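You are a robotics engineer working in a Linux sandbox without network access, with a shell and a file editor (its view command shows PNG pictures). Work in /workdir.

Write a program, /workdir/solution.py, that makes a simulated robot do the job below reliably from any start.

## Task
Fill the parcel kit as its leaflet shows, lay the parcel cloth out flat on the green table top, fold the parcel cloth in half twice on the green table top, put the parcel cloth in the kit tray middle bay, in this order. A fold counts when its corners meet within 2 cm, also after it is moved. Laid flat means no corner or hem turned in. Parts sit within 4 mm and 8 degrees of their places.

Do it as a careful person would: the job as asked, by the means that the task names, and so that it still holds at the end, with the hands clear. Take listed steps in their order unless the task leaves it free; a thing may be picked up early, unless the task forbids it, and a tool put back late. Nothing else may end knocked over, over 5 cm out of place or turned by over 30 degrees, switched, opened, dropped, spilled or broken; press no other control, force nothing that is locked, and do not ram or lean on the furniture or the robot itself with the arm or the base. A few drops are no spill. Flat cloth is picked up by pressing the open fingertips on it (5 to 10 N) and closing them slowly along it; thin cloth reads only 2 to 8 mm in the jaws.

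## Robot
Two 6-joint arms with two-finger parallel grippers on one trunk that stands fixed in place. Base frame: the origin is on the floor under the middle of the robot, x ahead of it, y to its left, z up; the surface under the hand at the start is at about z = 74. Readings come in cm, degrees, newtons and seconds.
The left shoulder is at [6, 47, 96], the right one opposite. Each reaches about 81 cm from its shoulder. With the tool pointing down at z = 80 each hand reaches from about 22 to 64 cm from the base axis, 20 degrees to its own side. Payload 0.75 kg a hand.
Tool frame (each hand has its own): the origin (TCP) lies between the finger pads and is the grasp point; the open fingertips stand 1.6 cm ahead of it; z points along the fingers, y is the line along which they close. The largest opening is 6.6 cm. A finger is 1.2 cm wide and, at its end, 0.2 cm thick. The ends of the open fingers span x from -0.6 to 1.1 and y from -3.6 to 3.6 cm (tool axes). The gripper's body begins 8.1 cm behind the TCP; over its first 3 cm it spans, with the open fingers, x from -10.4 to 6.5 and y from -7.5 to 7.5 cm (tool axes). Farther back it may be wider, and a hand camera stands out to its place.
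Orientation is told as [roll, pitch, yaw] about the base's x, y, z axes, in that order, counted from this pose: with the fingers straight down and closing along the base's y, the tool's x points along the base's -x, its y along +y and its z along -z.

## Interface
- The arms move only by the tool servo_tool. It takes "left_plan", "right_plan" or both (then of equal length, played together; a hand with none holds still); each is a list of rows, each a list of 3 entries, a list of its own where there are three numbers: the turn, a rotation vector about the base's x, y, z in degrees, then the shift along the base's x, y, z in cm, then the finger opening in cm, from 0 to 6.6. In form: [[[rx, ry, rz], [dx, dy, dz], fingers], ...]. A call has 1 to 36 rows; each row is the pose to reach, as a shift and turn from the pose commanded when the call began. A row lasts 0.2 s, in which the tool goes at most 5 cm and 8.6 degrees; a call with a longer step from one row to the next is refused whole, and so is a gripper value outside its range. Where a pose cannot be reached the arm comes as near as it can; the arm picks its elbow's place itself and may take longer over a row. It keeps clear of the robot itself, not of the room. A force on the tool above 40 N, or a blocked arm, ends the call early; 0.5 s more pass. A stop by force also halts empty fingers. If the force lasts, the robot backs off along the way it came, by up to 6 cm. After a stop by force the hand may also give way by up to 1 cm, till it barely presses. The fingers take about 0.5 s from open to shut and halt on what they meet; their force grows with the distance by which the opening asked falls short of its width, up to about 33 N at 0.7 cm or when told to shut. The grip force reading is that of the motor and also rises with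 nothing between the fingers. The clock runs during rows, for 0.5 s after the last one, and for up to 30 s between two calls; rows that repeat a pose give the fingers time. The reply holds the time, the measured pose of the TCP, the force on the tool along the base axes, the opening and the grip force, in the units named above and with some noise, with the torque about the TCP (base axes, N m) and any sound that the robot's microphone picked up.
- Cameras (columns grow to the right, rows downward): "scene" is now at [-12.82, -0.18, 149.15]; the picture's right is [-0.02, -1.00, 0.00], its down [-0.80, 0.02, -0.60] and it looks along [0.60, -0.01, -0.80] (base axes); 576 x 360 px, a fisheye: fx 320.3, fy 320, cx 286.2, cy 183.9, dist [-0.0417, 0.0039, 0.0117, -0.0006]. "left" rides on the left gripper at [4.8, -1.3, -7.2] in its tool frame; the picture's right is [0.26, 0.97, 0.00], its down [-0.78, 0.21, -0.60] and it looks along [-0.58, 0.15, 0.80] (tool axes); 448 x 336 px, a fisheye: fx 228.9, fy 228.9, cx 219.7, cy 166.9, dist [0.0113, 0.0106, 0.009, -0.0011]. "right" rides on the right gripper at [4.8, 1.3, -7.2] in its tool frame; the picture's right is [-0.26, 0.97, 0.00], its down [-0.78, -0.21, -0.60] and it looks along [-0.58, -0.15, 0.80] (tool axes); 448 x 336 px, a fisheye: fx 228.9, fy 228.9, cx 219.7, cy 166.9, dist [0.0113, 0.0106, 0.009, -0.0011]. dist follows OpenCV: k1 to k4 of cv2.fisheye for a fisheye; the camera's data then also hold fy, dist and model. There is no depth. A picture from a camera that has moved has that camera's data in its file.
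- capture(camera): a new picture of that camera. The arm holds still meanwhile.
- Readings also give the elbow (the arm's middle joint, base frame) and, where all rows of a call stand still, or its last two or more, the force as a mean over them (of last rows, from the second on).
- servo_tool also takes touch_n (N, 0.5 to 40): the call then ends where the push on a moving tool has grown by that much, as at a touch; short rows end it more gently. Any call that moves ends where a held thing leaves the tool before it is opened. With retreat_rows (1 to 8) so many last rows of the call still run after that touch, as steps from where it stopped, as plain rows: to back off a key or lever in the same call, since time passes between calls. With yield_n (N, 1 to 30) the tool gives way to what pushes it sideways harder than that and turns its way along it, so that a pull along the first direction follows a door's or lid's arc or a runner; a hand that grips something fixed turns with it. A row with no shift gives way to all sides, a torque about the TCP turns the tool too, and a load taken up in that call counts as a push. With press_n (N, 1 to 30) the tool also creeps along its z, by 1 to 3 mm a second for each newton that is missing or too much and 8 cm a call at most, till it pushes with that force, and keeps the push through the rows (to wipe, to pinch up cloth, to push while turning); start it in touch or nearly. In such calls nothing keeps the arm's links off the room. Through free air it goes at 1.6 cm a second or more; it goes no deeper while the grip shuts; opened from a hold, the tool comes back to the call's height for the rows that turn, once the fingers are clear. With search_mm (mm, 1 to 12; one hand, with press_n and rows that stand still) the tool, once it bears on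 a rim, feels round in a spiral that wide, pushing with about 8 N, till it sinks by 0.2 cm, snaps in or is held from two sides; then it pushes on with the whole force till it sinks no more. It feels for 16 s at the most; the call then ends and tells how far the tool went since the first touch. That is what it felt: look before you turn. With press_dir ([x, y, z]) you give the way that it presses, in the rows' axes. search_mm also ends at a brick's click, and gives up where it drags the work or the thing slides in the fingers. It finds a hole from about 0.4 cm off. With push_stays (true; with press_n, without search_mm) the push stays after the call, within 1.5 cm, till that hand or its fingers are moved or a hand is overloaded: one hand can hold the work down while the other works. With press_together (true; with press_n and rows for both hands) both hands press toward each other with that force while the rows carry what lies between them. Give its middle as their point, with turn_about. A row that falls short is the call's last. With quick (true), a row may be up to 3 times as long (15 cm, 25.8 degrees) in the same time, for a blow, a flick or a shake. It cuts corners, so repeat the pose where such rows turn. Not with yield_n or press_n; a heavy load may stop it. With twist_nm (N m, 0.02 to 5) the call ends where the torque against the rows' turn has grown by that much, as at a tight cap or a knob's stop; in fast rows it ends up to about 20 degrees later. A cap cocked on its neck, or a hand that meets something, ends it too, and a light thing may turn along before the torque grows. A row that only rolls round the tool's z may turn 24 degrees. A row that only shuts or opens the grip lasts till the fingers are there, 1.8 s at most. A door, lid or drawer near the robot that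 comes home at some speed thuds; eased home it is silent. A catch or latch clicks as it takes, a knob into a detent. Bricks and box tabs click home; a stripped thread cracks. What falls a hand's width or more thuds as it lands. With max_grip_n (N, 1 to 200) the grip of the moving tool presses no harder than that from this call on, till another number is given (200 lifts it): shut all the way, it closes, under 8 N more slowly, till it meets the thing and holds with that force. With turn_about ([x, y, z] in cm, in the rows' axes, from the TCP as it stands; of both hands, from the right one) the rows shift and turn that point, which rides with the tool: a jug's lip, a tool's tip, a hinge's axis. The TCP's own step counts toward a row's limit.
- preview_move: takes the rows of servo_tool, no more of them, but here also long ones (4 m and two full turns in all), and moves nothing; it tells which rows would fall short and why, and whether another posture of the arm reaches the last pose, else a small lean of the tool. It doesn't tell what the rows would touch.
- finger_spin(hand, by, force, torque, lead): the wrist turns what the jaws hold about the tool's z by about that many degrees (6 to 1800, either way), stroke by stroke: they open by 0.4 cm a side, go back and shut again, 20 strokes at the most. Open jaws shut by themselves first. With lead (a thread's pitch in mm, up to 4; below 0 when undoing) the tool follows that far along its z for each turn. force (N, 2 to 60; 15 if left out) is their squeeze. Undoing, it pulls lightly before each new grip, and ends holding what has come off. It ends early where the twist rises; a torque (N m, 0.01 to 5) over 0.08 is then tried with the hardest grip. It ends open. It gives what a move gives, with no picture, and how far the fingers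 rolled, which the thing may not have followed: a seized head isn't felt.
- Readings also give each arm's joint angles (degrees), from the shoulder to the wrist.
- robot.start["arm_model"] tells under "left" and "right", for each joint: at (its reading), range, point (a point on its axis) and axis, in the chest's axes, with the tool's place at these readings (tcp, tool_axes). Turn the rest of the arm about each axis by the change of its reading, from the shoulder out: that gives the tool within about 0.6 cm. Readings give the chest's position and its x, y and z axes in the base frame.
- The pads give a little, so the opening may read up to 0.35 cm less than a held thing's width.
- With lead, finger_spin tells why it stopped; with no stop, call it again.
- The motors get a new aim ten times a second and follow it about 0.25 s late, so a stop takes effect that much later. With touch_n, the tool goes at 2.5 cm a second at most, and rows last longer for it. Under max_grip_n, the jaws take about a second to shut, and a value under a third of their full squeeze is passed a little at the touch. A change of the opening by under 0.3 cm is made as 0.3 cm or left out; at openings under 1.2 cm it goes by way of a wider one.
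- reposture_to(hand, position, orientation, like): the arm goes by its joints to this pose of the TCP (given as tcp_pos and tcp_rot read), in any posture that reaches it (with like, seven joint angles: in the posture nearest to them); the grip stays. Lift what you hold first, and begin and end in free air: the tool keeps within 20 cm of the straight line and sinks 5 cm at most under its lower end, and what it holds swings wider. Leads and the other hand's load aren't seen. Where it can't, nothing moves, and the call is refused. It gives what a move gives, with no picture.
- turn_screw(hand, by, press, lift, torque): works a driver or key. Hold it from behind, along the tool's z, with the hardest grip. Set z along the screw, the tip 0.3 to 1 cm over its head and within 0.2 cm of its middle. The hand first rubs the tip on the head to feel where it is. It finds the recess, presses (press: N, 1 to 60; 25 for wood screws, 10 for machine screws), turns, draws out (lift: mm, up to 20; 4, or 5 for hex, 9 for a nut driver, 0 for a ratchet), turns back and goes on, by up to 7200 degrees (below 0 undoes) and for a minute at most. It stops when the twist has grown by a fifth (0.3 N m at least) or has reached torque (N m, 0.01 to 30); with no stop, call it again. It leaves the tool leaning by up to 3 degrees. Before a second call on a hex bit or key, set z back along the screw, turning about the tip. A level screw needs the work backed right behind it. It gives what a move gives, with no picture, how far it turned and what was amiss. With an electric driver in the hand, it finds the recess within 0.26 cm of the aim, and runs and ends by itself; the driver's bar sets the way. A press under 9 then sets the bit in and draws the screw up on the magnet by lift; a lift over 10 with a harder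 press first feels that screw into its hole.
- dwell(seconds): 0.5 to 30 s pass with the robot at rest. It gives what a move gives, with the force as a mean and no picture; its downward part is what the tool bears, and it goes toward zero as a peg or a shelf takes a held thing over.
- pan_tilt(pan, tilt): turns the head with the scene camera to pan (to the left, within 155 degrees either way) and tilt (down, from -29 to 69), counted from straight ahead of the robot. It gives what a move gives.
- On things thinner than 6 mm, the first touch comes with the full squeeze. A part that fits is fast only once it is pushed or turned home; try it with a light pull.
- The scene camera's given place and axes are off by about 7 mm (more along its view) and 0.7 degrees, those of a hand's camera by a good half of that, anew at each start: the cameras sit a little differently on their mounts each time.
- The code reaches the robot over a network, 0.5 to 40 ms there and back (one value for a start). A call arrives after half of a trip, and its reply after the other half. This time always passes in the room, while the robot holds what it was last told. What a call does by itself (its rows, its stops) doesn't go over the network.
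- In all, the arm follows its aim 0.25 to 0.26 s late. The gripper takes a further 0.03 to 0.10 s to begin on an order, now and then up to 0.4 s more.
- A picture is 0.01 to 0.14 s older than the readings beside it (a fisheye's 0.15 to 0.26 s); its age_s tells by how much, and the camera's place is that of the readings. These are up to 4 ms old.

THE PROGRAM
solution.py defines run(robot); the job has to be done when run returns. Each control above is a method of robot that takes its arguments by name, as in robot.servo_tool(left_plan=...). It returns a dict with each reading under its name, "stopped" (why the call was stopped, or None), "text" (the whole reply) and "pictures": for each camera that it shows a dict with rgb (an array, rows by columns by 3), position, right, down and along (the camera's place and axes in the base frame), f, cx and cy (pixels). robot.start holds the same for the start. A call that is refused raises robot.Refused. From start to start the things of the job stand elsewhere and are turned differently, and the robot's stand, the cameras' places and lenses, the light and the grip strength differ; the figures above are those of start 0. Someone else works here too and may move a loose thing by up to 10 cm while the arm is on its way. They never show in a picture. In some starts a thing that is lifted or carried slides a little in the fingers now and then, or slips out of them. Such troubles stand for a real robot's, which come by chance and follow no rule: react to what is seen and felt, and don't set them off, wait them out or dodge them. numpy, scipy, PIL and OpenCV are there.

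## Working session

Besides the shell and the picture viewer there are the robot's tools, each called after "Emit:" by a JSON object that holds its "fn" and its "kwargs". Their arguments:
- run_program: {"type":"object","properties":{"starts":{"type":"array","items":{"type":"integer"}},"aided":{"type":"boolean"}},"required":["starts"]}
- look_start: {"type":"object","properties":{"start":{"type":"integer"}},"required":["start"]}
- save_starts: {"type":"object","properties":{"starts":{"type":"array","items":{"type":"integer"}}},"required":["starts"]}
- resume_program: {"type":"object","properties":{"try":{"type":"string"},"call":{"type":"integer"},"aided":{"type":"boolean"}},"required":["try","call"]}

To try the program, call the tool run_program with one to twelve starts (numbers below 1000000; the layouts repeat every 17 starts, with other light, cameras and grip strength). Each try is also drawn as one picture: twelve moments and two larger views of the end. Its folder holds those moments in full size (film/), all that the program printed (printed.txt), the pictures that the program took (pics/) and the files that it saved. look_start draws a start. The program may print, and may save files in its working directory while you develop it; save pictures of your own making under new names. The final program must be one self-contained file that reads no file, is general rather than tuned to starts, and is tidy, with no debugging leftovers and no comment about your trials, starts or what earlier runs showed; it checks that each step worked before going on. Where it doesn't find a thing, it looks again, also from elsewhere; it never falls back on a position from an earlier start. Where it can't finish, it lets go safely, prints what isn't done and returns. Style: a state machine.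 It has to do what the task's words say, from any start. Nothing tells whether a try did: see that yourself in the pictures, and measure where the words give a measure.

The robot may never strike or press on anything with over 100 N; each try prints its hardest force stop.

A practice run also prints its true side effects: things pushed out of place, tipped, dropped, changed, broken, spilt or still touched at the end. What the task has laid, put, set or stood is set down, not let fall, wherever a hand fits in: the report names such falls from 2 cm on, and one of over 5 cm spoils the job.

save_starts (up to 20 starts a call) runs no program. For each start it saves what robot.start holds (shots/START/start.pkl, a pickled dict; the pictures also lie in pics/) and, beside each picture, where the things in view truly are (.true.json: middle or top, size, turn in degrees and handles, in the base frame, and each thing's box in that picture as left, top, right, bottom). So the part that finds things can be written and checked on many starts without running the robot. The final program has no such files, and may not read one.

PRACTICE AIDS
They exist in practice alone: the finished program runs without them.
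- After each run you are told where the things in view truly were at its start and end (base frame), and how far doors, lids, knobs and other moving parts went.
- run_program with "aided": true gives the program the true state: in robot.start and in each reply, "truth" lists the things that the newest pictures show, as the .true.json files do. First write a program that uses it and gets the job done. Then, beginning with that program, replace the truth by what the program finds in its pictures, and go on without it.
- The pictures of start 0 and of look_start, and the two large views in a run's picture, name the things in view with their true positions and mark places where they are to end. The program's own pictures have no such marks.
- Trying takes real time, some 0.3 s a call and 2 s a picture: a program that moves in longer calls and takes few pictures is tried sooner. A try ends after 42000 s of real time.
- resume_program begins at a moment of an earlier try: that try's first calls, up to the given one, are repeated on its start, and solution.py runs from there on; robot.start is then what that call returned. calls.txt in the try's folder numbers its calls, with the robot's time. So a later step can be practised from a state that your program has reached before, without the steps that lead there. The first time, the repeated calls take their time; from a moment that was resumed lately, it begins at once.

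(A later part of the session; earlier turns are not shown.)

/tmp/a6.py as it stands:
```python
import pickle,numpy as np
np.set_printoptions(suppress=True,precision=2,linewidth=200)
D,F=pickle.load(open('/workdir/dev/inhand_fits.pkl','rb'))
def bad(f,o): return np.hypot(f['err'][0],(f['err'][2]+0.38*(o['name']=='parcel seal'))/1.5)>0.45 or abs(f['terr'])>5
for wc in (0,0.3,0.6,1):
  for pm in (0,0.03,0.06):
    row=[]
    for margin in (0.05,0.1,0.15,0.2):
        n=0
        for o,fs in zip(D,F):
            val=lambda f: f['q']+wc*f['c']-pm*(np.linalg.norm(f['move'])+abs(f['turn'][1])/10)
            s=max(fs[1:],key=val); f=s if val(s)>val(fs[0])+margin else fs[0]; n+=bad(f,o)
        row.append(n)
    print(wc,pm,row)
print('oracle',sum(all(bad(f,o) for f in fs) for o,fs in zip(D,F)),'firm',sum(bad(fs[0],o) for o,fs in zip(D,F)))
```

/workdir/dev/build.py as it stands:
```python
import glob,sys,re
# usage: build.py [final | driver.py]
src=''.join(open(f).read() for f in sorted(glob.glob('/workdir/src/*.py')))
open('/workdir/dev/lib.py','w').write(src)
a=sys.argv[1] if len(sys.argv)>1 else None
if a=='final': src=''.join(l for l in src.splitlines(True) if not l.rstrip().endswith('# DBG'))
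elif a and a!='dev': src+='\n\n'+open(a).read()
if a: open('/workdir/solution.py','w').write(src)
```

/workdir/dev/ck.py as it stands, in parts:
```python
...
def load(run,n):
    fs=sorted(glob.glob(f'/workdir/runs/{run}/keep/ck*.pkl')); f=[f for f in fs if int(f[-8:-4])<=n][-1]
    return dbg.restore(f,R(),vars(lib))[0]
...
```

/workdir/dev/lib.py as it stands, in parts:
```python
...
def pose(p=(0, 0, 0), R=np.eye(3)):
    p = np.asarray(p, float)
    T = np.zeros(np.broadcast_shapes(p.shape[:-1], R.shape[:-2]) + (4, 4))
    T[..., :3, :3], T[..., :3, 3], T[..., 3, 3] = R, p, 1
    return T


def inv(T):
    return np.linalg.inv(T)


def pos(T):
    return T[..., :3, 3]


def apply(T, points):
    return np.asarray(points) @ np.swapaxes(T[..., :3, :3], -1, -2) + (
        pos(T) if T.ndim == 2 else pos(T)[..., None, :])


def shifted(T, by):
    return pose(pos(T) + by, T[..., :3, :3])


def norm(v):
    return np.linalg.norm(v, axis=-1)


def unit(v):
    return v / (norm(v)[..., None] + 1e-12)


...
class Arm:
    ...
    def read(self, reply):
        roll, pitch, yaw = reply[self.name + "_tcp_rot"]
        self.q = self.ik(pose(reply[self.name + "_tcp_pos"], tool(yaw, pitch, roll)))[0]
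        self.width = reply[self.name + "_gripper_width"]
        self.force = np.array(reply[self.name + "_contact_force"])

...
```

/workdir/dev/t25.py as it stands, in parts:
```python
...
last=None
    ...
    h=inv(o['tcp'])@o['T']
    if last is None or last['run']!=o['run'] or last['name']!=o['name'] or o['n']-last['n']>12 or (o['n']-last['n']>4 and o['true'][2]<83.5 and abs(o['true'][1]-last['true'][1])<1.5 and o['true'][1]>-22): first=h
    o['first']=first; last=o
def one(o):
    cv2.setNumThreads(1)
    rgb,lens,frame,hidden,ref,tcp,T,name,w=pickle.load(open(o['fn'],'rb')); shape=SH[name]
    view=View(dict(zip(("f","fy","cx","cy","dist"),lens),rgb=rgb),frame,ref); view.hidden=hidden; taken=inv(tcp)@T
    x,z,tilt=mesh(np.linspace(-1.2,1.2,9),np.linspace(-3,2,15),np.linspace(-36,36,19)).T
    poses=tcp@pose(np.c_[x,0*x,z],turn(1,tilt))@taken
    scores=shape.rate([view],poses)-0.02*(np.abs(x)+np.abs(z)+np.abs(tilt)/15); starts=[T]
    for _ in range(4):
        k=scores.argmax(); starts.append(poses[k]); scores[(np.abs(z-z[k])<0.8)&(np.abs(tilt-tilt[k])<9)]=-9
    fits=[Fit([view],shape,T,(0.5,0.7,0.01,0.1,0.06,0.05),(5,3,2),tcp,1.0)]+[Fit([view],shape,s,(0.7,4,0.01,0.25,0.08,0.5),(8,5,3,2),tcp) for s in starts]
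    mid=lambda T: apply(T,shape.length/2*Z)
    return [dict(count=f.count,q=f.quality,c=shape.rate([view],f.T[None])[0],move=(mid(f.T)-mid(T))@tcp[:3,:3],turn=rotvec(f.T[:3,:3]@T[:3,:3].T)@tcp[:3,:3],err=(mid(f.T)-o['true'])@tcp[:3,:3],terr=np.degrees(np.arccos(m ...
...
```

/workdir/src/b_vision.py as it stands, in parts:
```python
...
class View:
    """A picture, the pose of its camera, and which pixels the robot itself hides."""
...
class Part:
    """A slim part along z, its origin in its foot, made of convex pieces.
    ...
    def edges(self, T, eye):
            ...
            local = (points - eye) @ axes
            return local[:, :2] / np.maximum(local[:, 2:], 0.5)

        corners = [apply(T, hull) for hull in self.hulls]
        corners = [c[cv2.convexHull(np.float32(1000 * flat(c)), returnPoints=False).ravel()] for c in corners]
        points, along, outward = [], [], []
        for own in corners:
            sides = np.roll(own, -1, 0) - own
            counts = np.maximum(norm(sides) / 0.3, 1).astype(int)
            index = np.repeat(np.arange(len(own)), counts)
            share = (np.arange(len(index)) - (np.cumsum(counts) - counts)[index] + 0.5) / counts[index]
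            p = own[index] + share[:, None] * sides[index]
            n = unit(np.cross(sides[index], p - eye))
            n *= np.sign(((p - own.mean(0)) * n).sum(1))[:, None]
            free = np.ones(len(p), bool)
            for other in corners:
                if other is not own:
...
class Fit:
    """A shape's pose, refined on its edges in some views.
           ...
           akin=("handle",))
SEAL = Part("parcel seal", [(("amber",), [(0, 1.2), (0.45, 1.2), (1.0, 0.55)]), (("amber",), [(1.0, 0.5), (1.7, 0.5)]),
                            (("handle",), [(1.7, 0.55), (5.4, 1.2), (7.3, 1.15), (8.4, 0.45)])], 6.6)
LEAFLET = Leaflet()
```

```bash
cd /workdir && cat >> /tmp/a6.py <<'E'
wc,pm,margin=0.3,0.06,0.15
for o,fs in zip(D,F):
    val=lambda f: f['q']+wc*f['c']-pm*(np.linalg.norm(f['move'])+abs(f['turn'][1])/10)
    s=max(fs[1:],key=val); f=s if val(s)>val(fs[0])+margin else fs[0]
    if bad(f,o) or bad(fs[0],o):
        g=min(fs,key=lambda f:np.linalg.norm(f['err'])+abs(f['terr'])/10); P=lambda f:'%2d q%.2f c%.2f e%s t%.0f'%(f['count'],f['q'],f['c'],f['err'][[0,2]].round(1),f['terr'])
        print('BAD' if bad(f,o) else 'ok ',o['run'][9:],o['n'],o['name'][:4],'| firm',P(fs[0]),'| slip',P(s),'| best',P(g))
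E
python3 /tmp/a6.py | tail -n +14
```

```text
BAD 17 286 wax  | firm 21 q0.38 c0.53 e[-0.3 -0. ] t-1 | slip 33 q0.65 c0.57 e[-0.3 -1.1] t0 | best 21 q0.38 c0.53 e[-0.3 -0. ] t-1
BAD 19 263 wax  | firm 39 q0.48 c0.36 e[-0.5  0.2] t-2 | slip 45 q0.54 c0.56 e[-0.2  0.1] t0 | best 45 q0.54 c0.56 e[-0.2  0.1] t0
BAD 22 233 wax  | firm 47 q0.53 c0.38 e[0.1 3. ] t-1 | slip 51 q0.58 c0.38 e[0.1 3. ] t-1 | best 50 q0.60 c0.53 e[0.2 0.6] t2
BAD 22 249 wax  | firm 28 q0.41 c0.49 e[0.2 0.1] t-0 | slip 38 q0.73 c0.56 e[ 1.3 -1.2] t-2 | best 28 q0.41 c0.49 e[0.2 0.1] t-0
BAD 22 252 wax  | firm 28 q0.64 c0.41 e[ 0.8 -1.1] t-1 | slip 29 q0.66 c0.42 e[ 0.9 -1. ] t1 | best 28 q0.64 c0.41 e[ 0.8 -1.1] t-1
BAD 22 263 wax  | firm 22 q0.34 c0.52 e[-0. -1.] t-2 | slip 46 q0.63 c0.71 e[-0.3  0.7] t2 | best 34 q0.51 c0.54 e[-0.2 -0.3] t-1
BAD 22 265 wax  | firm 34 q0.41 c0.52 e[0.2 0.4] t-0 | slip 56 q0.66 c0.58 e[0.1 1.1] t1 | best 34 q0.41 c0.52 e[0.2 0.4] t-0
ok  22 273 wax  | firm 36 q0.41 c0.31 e[0.1 1.6] t0 | slip 52 q0.64 c0.50 e[0.4 0.1] t1 | best 50 q0.61 c0.49 e[0.4 0.1] t1
BAD 24 153 thre | firm 31 q0.50 c0.44 e[-0.4 -0.3] t-5 | slip 44 q0.68 c0.46 e[-0.2  0.1] t-1 | best 40 q0.62 c0.46 e[-0.2  0.1] t-0
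ok  24 255 cand | firm 20 q0.45 c0.49 e[-0.5  0.2] t1 | slip 28 q0.64 c0.50 e[-0.4 -0.2] t0 | best 28 q0.64 c0.50 e[-0.4 -0.2] t0
BAD 24 285 wax  | firm 45 q0.63 c0.56 e[-0.5  0.3] t-1 | slip 52 q0.72 c0.56 e[-0.5  0.3] t-1 | best 51 q0.72 c0.57 e[-0.5  0.3] t-1
BAD 24 313 wax  | firm 37 q0.57 c0.32 e[-0.5 -0.1] t0 | slip 39 q0.58 c0.34 e[-0.6  0.3] t2 | best 37 q0.57 c0.32 e[-0.5 -0.1] t0
BAD 26 122 thre | firm 10 q0.33 c-0.09 e[-0.2 -0.1] t0 | slip 50 q0.77 c0.16 e[ 0.5 -0.1] t11 | best 10 q0.33 c-0.09 e[-0.2 -0.1] t0
BAD 26 124 thre | firm 35 q0.62 c0.11 e[-0.5 -0.7] t-13 | slip 39 q0.68 c0.14 e[-0.5 -0.7] t-13 | best 14 q0.30 c0.39 e[-0.8 -1.2] t2
BAD 26 129 thre | firm  5 q0.07 c-0.10 e[-1.6  0.8] t-28 | slip 25 q0.42 c0.25 e[-1.4 -1.4] t-15 | best  2 q0.06 c0.20 e[0. 2.] t-14
ok  26 131 thre | firm  8 q0.35 c0.11 e[-0.4 -0.2] t-11 | slip 31 q0.57 c0.17 e[ 0.2 -0.4] t-3 | best 31 q0.57 c0.17 e[ 0.2 -0.4] t-3
ok  26 163 thre | firm 29 q0.40 c0.58 e[-0.6  0.3] t-0 | slip 44 q0.62 c0.60 e[-0.2  0.1] t-3 | best 43 q0.61 c0.60 e[-0.2  0.1] t-2
BAD 26 180 thre | firm  3 q0.05 c0.28 e[-1.4  0.5] t22 | slip 20 q0.37 c0.42 e[-0.6 -1.6] t15 | best 12 q0.20 c0.59 e[-0.5 -1.3] t-6
BAD 26 183 thre | firm  6 q0.10 c0.13 e[-1.7  0.5] t-24 | slip 15 q0.29 c0.22 e[-0.9 -1.8] t-19 | best 11 q0.23 c0.29 e[ 0.4 -1. ] t-10
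ok  28 188 gum  | firm 21 q0.35 c0.25 e[-0.3  0.1] t-5 | slip 32 q0.56 c0.41 e[ 0.1 -0.2] t-2 | best 30 q0.56 c0.35 e[ 0.1 -0.1] t-0
ok  28 195 gum  | firm 11 q0.22 c0.22 e[ 0.2 -0.1] t-12 | slip 23 q0.46 c0.23 e[ 0.1 -0.2] t-5 | best 23 q0.46 c0.23 e[ 0.1 -0.2] t-5
BAD 28 203 gum  | firm 11 q0.19 c-0.10 e[0.1 1.9] t-22 | slip 19 q0.30 c0.05 e[0.3 2.5] t-21 | best 19 q0.31 c0.12 e[ 0.6 -1.4] t5
BAD 31 282 wax  | firm 41 q0.50 c0.50 e[-0.2  1.8] t-5 | slip 50 q0.60 c0.49 e[-0.3  2. ] t-4 | best 45 q0.62 c0.48 e[-0.3  0.2] t-2
BAD 31 291 wax  | firm 30 q0.37 c0.39 e[-0.3  2.3] t-8 | slip 40 q0.49 c0.59 e[-0.2  1.9] t-3 | best 41 q0.55 c0.55 e[-0.2  0.1] t-1
BAD 31 300 wax  | firm 43 q0.52 c0.51 e[-0.   2.6] t-7 | slip 46 q0.53 c0.62 e[0.2 3.4] t-4 | best 26 q0.39 c0.67 e[ 0.6 -0.6] t1
```

```bash
cd /workdir && cat > /tmp/a7.py <<'E'
import sys; sys.path.insert(0,'/workdir/dev')
from ck import *
D,_=pickle.load(open('/workdir/dev/inhand_fits.pkl','rb'))
S=[]
for o in D:
    if o['name']!='parcel seal' or o['tilt']>3: continue
    rgb,lens,frame,hidden,ref,tcp,T,name,w=pickle.load(open(o['fn'],'rb'))
    view=View(dict(zip(("f","fy","cx","cy","dist"),lens),rgb=rgb),frame,ref); view.hidden=hidden
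    T=tcp@o['first']; T=shifted(T,(o['true'][2]-apply(T,4.2*Z)[2])*Z); S.append((view,T,tcp))
S=S[::2]; print(len(S))
def mk(p): return Part("parcel seal", [(("amber",), [(0, p[0]), (0.45, p[0]), (1.0, 0.55)]), (("amber",), [(1.0, 0.5), (1.7, 0.5)]),(("handle",), [(1.7, p[1]), (p[2], p[3]), (p[4], p[5]), (p[6], p[7])])], 6.6)
def ev(p):
    sh=mk(p); return np.mean([Fit([v],sh,T,(0.7,2,0.01,0.25,0.15,0.01),(6,4,2),tcp).count for v,T,tcp in S])
p=np.array([1.2,.55,5.4,1.2,7.3,1.15,8.4,.45]); st=np.array([.04,.1,.4,.05,.3,.06,.1,.15]); best=ev(p); print(best)
for it in range(4):
    for k in range(8):
        for s in (1,-1):
            q=p.copy(); q[k]+=s*st[k]; e=ev(q)
            if e>best: p,best=q,e; break
    print(p,best); st*=0.8
E
time python3 /tmp/a7.py
```

```text
21
24.476190476190474
[1.24 0.65 5.   1.25 7.6  1.15 8.4  0.45] 34.04761904761905
[1.24 0.65 5.   1.25 7.6  1.15 8.4  0.45] 34.04761904761905
[1.24 0.65 5.   1.25 7.6  1.15 8.4  0.45] 34.04761904761905
[1.22 0.6  5.   1.25 7.6  1.15 8.4  0.45] 34.57142857142857
real	0m11.146s
user	0m11.114s
sys	0m0.180s
```

```bash
cd /workdir && python3 - <<'E'
p='src/b_vision.py'; s=open(p).read()
s=s.replace('[(0, 1.2), (0.45, 1.2), (1.0, 0.55)]','[(0, 1.22), (0.45, 1.22), (1.0, 0.55)]').replace('[(1.7, 0.55), (5.4, 1.2), (7.3, 1.15), (8.4, 0.45)]','[(1.7, 0.6), (5.0, 1.25), (7.6, 1.15), (8.4, 0.45)]')
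open(p,'w').write(s)
p='dev/t25.py'; s=open(p).read()
s=s.replace("view.hidden=hidden; taken=inv(tcp)@T","view.hidden=hidden; taken=o['first']; T=tcp@taken")
s=s.replace("fits=[Fit([view],shape,T,(0.5,0.7,0.01,0.1,0.06,0.05),(5,3,2),tcp,1.0)]+[Fit([view],shape,s,(0.7,4,0.01,0.25,0.08,0.5),(8,5,3,2),tcp) for s in starts]",
"fits=[Fit([view],shape,T,sl,(7,4,2),tcp,tr) for sl,tr in (((0.5,0.7,0.01,0.1,0.06,0.05),1.0),((0.7,1.2,1,0.2,0.12,0.03),1.0),((0.7,1.5,1.5,0.2,0.12,0.02),4.0),((1,2.5,2,0.3,0.15,0.02),4.0))]+[Fit([view],shape,s,(0.7,4,1.5,0.25,0.12,0.5),(8,5,3,2),tcp) for s in starts]")
open(p,'w').write(s)
E
python3 dev/build.py >/dev/null; python3 dev/t25.py; cat > /tmp/a6.py <<'E'
import pickle,numpy as np
np.set_printoptions(suppress=True,precision=2,linewidth=200)
D,F=pickle.load(open('/workdir/dev/inhand_fits.pkl','rb'))
def bad(f,o): return np.hypot(f['err'][0],f['err'][2]/1.5)>0.45 or abs(f['terr'])>5
for k in range(4):
    print(k,'bad',sum(bad(fs[k],o) for o,fs in zip(D,F)),'q',np.percentile([fs[k]['q'] for fs in F],[5,10,50]),'ex',np.percentile([abs(fs[k]['err'][0]) for fs in F],[50,90]),'ey',np.percentile([abs(fs[k]['err'][1]) for fs in F],[50,90]),'tilt',np.percentile([abs(fs[k]['terr']) for fs in F],[50,90]))
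K=2
for wc in (0,0.3,0.6):
  for pm in (0,0.03,0.06):
    row=[]
    for margin in (0.1,0.15,0.2,0.25,0.3):
        n=0
        for o,fs in zip(D,F):
            val=lambda f: f['q']+wc*f['c']-pm*(np.linalg.norm(f['move'])+abs(f['turn'][1])/10)
            s=max(fs[4:],key=val); f=s if val(s)>val(fs[K])+margin else fs[K]; n+=bad(f,o)
        row.append(int(n))
    print(wc,pm,row)
wc,pm,margin=0.3,0.03,0.2
for o,fs in zip(D,F):
    val=lambda f: f['q']+wc*f['c']-pm*(np.linalg.norm(f['move'])+abs(f['turn'][1])/10)
    s=max(fs[4:],key=val); f=s if val(s)>val(fs[K])+margin else fs[K]
    if bad(f,o) or bad(fs[K],o):
        g=min(fs,key=lambda f:np.linalg.norm(f['err'])+abs(f['terr'])/10); P=lambda f:'%2d q%.2f c%.2f e%s t%.0f'%(f['count'],f['q'],f['c'],f['err'][[0,2]].round(1),f['terr'])
        print('BAD' if bad(f,o) else 'ok ',o['run'][9:],o['n'],o['name'][:4],'| firm',P(fs[K]),'| slip',P(s),'| best',P(g))
E
python3 /tmp/a6.py
```

```text
0 bad 30 q [0.18 0.31 0.58] ex [0.11 0.37] ey [0.07 0.21] tilt [0.46 1.75]
1 bad 29 q [0.21 0.34 0.6 ] ex [0.11 0.36] ey [0.08 0.21] tilt [0.54 1.94]
2 bad 28 q [0.25 0.41 0.62] ex [0.12 0.35] ey [0.08 0.22] tilt [0.67 2.72]
3 bad 30 q [0.28 0.43 0.62] ex [0.11 0.37] ey [0.08 0.22] tilt [0.73 3.09]
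0 0 [35, 30, 27, 26, 24]
0 0.03 [24, 26, 26, 24, 25]
0 0.06 [24, 27, 26, 27, 26]
0.3 0 [35, 32, 26, 27, 26]
0.3 0.03 [27, 25, 25, 25, 23]
0.3 0.06 [25, 25, 25, 23, 25]
0.6 0 [40, 34, 27, 27, 27]
0.6 0.03 [32, 26, 25, 24, 25]
0.6 0.06 [27, 27, 25, 26, 25]
BAD 17 283 wax  | firm 22 q0.31 c0.54 e[-0.1  0. ] t-1 | slip 45 q0.65 c0.63 e[-0.2 -1.1] t-1 | best 22 q0.31 c0.54 e[-0.1  0. ] t-1
BAD 17 286 wax  | firm 15 q0.28 c0.56 e[-0.3 -0. ] t-1 | slip 35 q0.67 c0.58 e[-0.3 -1. ] t-1 | best 19 q0.34 c0.53 e[-0.3 -0. ] t-1
BAD 19 105 thre | firm 14 q0.52 c0.14 e[0.1 0. ] t-1 | slip 55 q0.81 c0.18 e[-0.4 -0.5] t14 | best 16 q0.57 c0.12 e[0.1 0. ] t-1
ok  19 122 thre | firm  8 q0.31 c0.18 e[-0.9 -0.5] t30 | slip 44 q0.68 c0.63 e[-0.  0.] t0 | best 44 q0.68 c0.63 e[-0.  0.] t0
ok  19 124 thre | firm  7 q0.26 c0.13 e[-0.8 -0.6] t29 | slip 43 q0.68 c0.61 e[0. 0.] t2 | best 39 q0.63 c0.61 e[ 0.1 -0.1] t1
BAD 22 206 cand | firm 38 q0.66 c0.43 e[-0.5  0.4] t1 | slip 37 q0.64 c0.43 e[-0.4  0.2] t0 | best 37 q0.64 c0.43 e[-0.4  0.2] t0
BAD 22 231 wax  | firm  9 q0.13 c0.16 e[ 1.6 -1.2] t52 | slip 46 q0.61 c0.60 e[-0.2  0.9] t-1 | best 30 q0.43 c0.55 e[-0.1  0.2] t-0
BAD 22 233 wax  | firm 21 q0.24 c0.39 e[ 1.3 -1. ] t54 | slip 32 q0.43 c0.48 e[ 0.4 -1.3] t17 | best 30 q0.37 c0.48 e[ 0.5 -0.6] t13
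BAD 22 252 wax  | firm 16 q0.29 c0.32 e[-0.2  0.2] t2 | slip 26 q0.62 c0.40 e[-0.3 -1.8] t2 | best 16 q0.29 c0.32 e[-0.2  0.2] t2
BAD 22 263 wax  | firm 28 q0.47 c0.57 e[ 0.1 -1. ] t-0 | slip 50 q0.67 c0.71 e[-0.3  0.6] t2 | best 44 q0.59 c0.71 e[-0.1  0.2] t0
ok  22 265 wax  | firm 39 q0.51 c0.41 e[ 0.2 -1.1] t1 | slip 57 q0.70 c0.58 e[0.2 0.4] t0 | best 52 q0.63 c0.55 e[0.4 0.1] t-0
BAD 22 273 wax  | firm 49 q0.60 c0.50 e[0.5 0. ] t1 | slip 57 q0.70 c0.49 e[0.4 0.1] t1 | best 55 q0.68 c0.50 e[0.4 0.1] t1
BAD 22 304 wax  | firm  8 q0.14 c0.27 e[ 1.8 -1.2] t69 | slip  6 q0.11 c0.26 e[ 1.9 -1.2] t69 | best 11 q0.16 c0.40 e[0.4 0.6] t33
BAD 22 307 wax  | firm 21 q0.32 c0.11 e[ 1.  -1.4] t70 | slip 22 q0.31 c0.25 e[ 0.1 -1.3] t69 | best 19 q0.24 c0.41 e[-1.2  0.1] t34
BAD 24 134 thre | firm 34 q0.60 c0.52 e[-0.4  0.2] t2 | slip 39 q0.71 c0.51 e[-0.4  0.1] t1 | best 38 q0.69 c0.51 e[-0.3  0.1] t1
BAD 24 255 cand | firm 23 q0.53 c0.50 e[-0.6  0.2] t2 | slip 30 q0.67 c0.50 e[-0.4 -0.1] t1 | best 29 q0.64 c0.50 e[-0.4 -0.2] t0
BAD 24 327 parc | firm 30 q0.62 c0.43 e[-0.5 -0. ] t2 | slip 29 q0.59 c0.43 e[-0.6  0.1] t2 | best 29 q0.59 c0.42 e[-0.5 -0. ] t1
ok  25 202 cand | firm  0 q0.00 c0.28 e[1.2 0.3] t30 | slip 35 q0.76 c0.23 e[-0.1  0. ] t0 | best 35 q0.76 c0.23 e[-0.1  0. ] t0
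ok  25 205 cand | firm  7 q0.11 c0.20 e[1.7 0.2] t29 | slip 36 q0.75 c0.40 e[-0.4 -0.3] t3 | best 32 q0.64 c0.53 e[-0.3 -0. ] t0
BAD 26 122 thre | firm 11 q0.38 c-0.04 e[-0.1 -0. ] t0 | slip 44 q0.67 c0.16 e[ 0.5 -0.1] t11 | best  8 q0.27 c-0.09 e[-0.2 -0.1] t0
BAD 26 124 thre | firm  7 q0.26 c-0.11 e[-0.1 -0. ] t-1 | slip 27 q0.64 c0.23 e[-0.3 -2.1] t-4 | best  5 q0.19 c-0.15 e[-0.1 -0. ] t-1
BAD 26 129 thre | firm  5 q0.16 c-0.03 e[-1.1  1.5] t-16 | slip 51 q0.76 c0.13 e[-1.3 -0.9] t-24 | best 34 q0.57 c0.17 e[ 0.  -0.2] t-1
BAD 26 131 thre | firm  5 q0.16 c-0.01 e[-1.   1.5] t-6 | slip 48 q0.74 c0.19 e[-1.3 -0.9] t12 | best  3 q0.10 c-0.01 e[-1.   1.5] t-6
BAD 26 180 thre | firm  8 q0.13 c0.34 e[-1.   0.6] t21 | slip 18 q0.33 c0.50 e[-0.5 -1.3] t18 | best 15 q0.25 c0.60 e[-0.4 -1.3] t-5
BAD 26 183 thre | firm 10 q0.17 c-0.01 e[-2.   0.5] t-23 | slip 17 q0.27 c0.40 e[-0.9 -0.8] t-23 | best 13 q0.25 c0.22 e[ 0.3 -0.8] t-8
BAD 28 203 gum  | firm  8 q0.14 c0.12 e[0.6 2.2] t-18 | slip 30 q0.45 c0.04 e[1.1 3.1] t-11 | best 20 q0.36 c0.16 e[1.2 1.5] t-17
ok  29 167 gum  | firm 17 q0.22 c0.27 e[-0.2  0.2] t28 | slip 50 q0.60 c0.50 e[ 0. -0.] t2 | best 50 q0.60 c0.50 e[ 0. -0.] t2
ok  29 169 gum  | firm 15 q0.20 c0.26 e[-0.1  0.4] t27 | slip 46 q0.57 c0.43 e[-0.   0.1] t1 | best 46 q0.57 c0.43 e[-0.   0.1] t1
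ok  29 195 cand | firm  8 q0.12 c0.23 e[1.5 0.4] t29 | slip 28 q0.70 c0.20 e[-0.3 -0.2] t3 | best 24 q0.50 c0.20 e[-0.1 -0.1] t1
ok  29 197 cand | firm 11 q0.16 c0.23 e[1.5 0.5] t29 | slip 30 q0.60 c0.37 e[-0.1  0.1] t2 | best 21 q0.42 c0.35 e[-0.1 -0. ] t1
BAD 29 222 wax  | firm 15 q0.20 c0.29 e[ 1.6 -0.5] t54 | slip 47 q0.64 c0.41 e[-0.6  0.4] t1 | best 47 q0.64 c0.41 e[-0.6  0.4] t1
BAD 29 224 wax  | firm 17 q0.23 c0.26 e[ 1.6 -0.6] t56 | slip 19 q0.28 c0.30 e[ 1.7 -0.7] t60 | best 27 q0.31 c0.45 e[-0.9  1.5] t15
BAD 31 291 wax  | firm 42 q0.55 c0.52 e[-0.6  0.5] t-2 | slip 39 q0.53 c0.66 e[-0.1  0.1] t-0 | best 39 q0.53 c0.66 e[-0.1  0.1] t-0
BAD 31 300 wax  | firm 40 q0.51 c0.52 e[-0.   1.2] t-6 | slip 45 q0.58 c0.49 e[0. 1.] t-4 | best 37 q0.48 c0.58 e[-0.1  0.1] t2
```

```bash
cd /workdir && python3 - <<'E'
p='src/b_vision.py'; s=open(p).read()
s=s.replace("counts = np.maximum(norm(sides) / 0.3, 1).astype(int)","counts = np.maximum(norm(np.cross(sides, unit(own - eye))) / 0.22, 1).astype(int)")
open(p,'w').write(s)
p='dev/t25.py'; s=open(p).read()
a=s.index("    if last is None or"); b=s.index("    o['first']")
s=s[:a]+"""    grips=[int(l[1:].split()[0]) for l in open('/workdir/runs/'+o['run']+'/log.txt') if '] grip ' in l]
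    if last is None or last['run']!=o['run'] or any(last['n']<g<o['n'] for g in grips): first=h
"""+s[b:]
a=s.index("    fits=["); b=s.index("    mid=lambda")
s=s[:a]+"""    y=tcp[:3,1]; fr=pose(pos(tcp),np.array([np.cross(y,T[:3,2]),y,T[:3,2]]).T); sp=6 if shape.sides==4 else .01
    fits=[Fit([view],shape,T,sl,(7,4,2),fr,tr) for sl,tr in (((0.5,0.7,sp,0.1,0.06,0.05),1.0),((0.7,1.2,sp,0.15,0.12,0.05),1.0),((0.7,1.0,sp/2,0.12,0.1,0.03),4.0),((1,2.5,sp,0.3,0.15,0.02),4.0))]+[Fit([view],shape,s,(0.7,4,sp/2,0.25,0.1,0.5),(8,5,3,2),fr) for s in starts]
"""+s[b:]
open(p,'w').write(s)
E
python3 dev/build.py >/dev/null; python3 dev/t25.py; python3 /tmp/a6.py
```

```text
0 bad 15 q [0.28 0.37 0.57] ex [0.1 0.3] ey [0.07 0.2 ] tilt [0.43 1.12]
1 bad 15 q [0.36 0.42 0.6 ] ex [0.11 0.31] ey [0.08 0.21] tilt [0.53 1.32]
2 bad 15 q [0.42 0.48 0.61] ex [0.11 0.31] ey [0.08 0.21] tilt [0.56 1.58]
3 bad 17 q [0.41 0.47 0.61] ex [0.11 0.32] ey [0.08 0.21] tilt [0.68 1.98]
0 0 [19, 17, 15, 13, 14]
0 0.03 [16, 16, 14, 13, 15]
0 0.06 [15, 14, 14, 14, 15]
0.3 0 [19, 18, 15, 13, 14]
0.3 0.03 [16, 15, 15, 13, 14]
0.3 0.06 [16, 15, 13, 14, 15]
0.6 0 [22, 21, 16, 13, 14]
0.6 0.03 [17, 14, 15, 13, 14]
0.6 0.06 [15, 15, 13, 13, 15]
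BAD 17 269 wax  | firm 27 q0.40 c0.64 e[-0.  -0.1] t1 | slip 47 q0.62 c0.68 e[-0.4  0.7] t4 | best 27 q0.40 c0.64 e[-0.  -0.1] t1
BAD 22 206 cand | firm 32 q0.64 c0.43 e[-0.4  0.3] t0 | slip 32 q0.64 c0.43 e[-0.4  0.2] t0 | best 29 q0.58 c0.43 e[-0.4  0.2] t0
BAD 22 252 wax  | firm 34 q0.56 c0.33 e[-0.4  0.5] t3 | slip 40 q0.74 c0.45 e[ 0.4 -0.5] t1 | best 30 q0.52 c0.47 e[ 0.1 -0.3] t-1
BAD 22 263 wax  | firm 24 q0.42 c0.70 e[ 0.3 -0.9] t-2 | slip 47 q0.73 c0.71 e[-0.3  0.6] t2 | best 40 q0.62 c0.71 e[-0.   0.1] t-0
BAD 22 265 wax  | firm 25 q0.37 c0.39 e[ 0.3 -1.1] t1 | slip 50 q0.72 c0.55 e[0.5 0.1] t-0 | best 50 q0.72 c0.55 e[0.5 0.1] t-0
BAD 22 273 wax  | firm 43 q0.61 c0.55 e[0.5 0. ] t0 | slip 49 q0.69 c0.49 e[0.5 0.1] t1 | best 44 q0.62 c0.49 e[0.4 0.2] t0
BAD 24 255 cand | firm 17 q0.49 c0.49 e[-0.6  0.1] t1 | slip 22 q0.63 c0.50 e[-0.4 -0.1] t1 | best 18 q0.53 c0.50 e[-0.4 -0.1] t1
BAD 24 311 wax  | firm 27 q0.44 c0.68 e[-0.2  0. ] t0 | slip 42 q0.67 c0.70 e[-0.6  0.5] t2 | best 35 q0.60 c0.68 e[-0.2  0. ] t0
BAD 24 327 parc | firm 21 q0.53 c0.43 e[-0.5 -0. ] t2 | slip 24 q0.59 c0.43 e[-0.6  0.1] t2 | best 21 q0.54 c0.42 e[-0.5 -0. ] t1
ok  26 129 thre | firm  5 q0.16 c-0.03 e[-1.1  1.5] t-16 | slip 20 q0.54 c0.16 e[-0.  -0.1] t0 | best 20 q0.54 c0.16 e[-0.  -0.1] t0
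BAD 26 131 thre | firm  4 q0.13 c-0.03 e[-1.1  1.6] t-6 | slip 14 q0.45 c0.13 e[-1.3 -0.9] t13 | best  3 q0.10 c-0.00 e[-1.   1.5] t-5
ok  26 163 thre | firm 20 q0.36 c0.61 e[-0.5  0.3] t-1 | slip 33 q0.66 c0.59 e[-0.2  0. ] t-2 | best 30 q0.55 c0.59 e[-0.2  0. ] t-2
BAD 26 180 thre | firm  2 q0.03 c0.28 e[-1.4  0.5] t22 | slip 23 q0.37 c0.50 e[-0.5 -1.3] t19 | best 17 q0.25 c0.63 e[-0.5 -1.1] t-1
BAD 26 183 thre | firm  7 q0.10 c0.10 e[-1.8  0.6] t-23 | slip 16 q0.28 c0.24 e[-0.9 -1.9] t-21 | best 11 q0.17 c0.38 e[-0.9 -1.2] t-1
BAD 28 203 gum  | firm  7 q0.13 c0.10 e[0.4 2.2] t-16 | slip 13 q0.27 c0.10 e[0.5 2.4] t-17 | best 13 q0.25 c0.29 e[1.6 1.7] t-9
BAD 31 291 wax  | firm 36 q0.53 c0.51 e[-0.6  0.5] t-2 | slip 40 q0.58 c0.71 e[ 0. -0.] t1 | best 34 q0.49 c0.71 e[ 0. -0.] t1
BAD 31 300 wax  | firm 32 q0.45 c0.50 e[0.1 1.2] t-7 | slip 37 q0.51 c0.51 e[-0.  1.] t-5 | best 33 q0.38 c0.64 e[ 0.4 -0.2] t3
```

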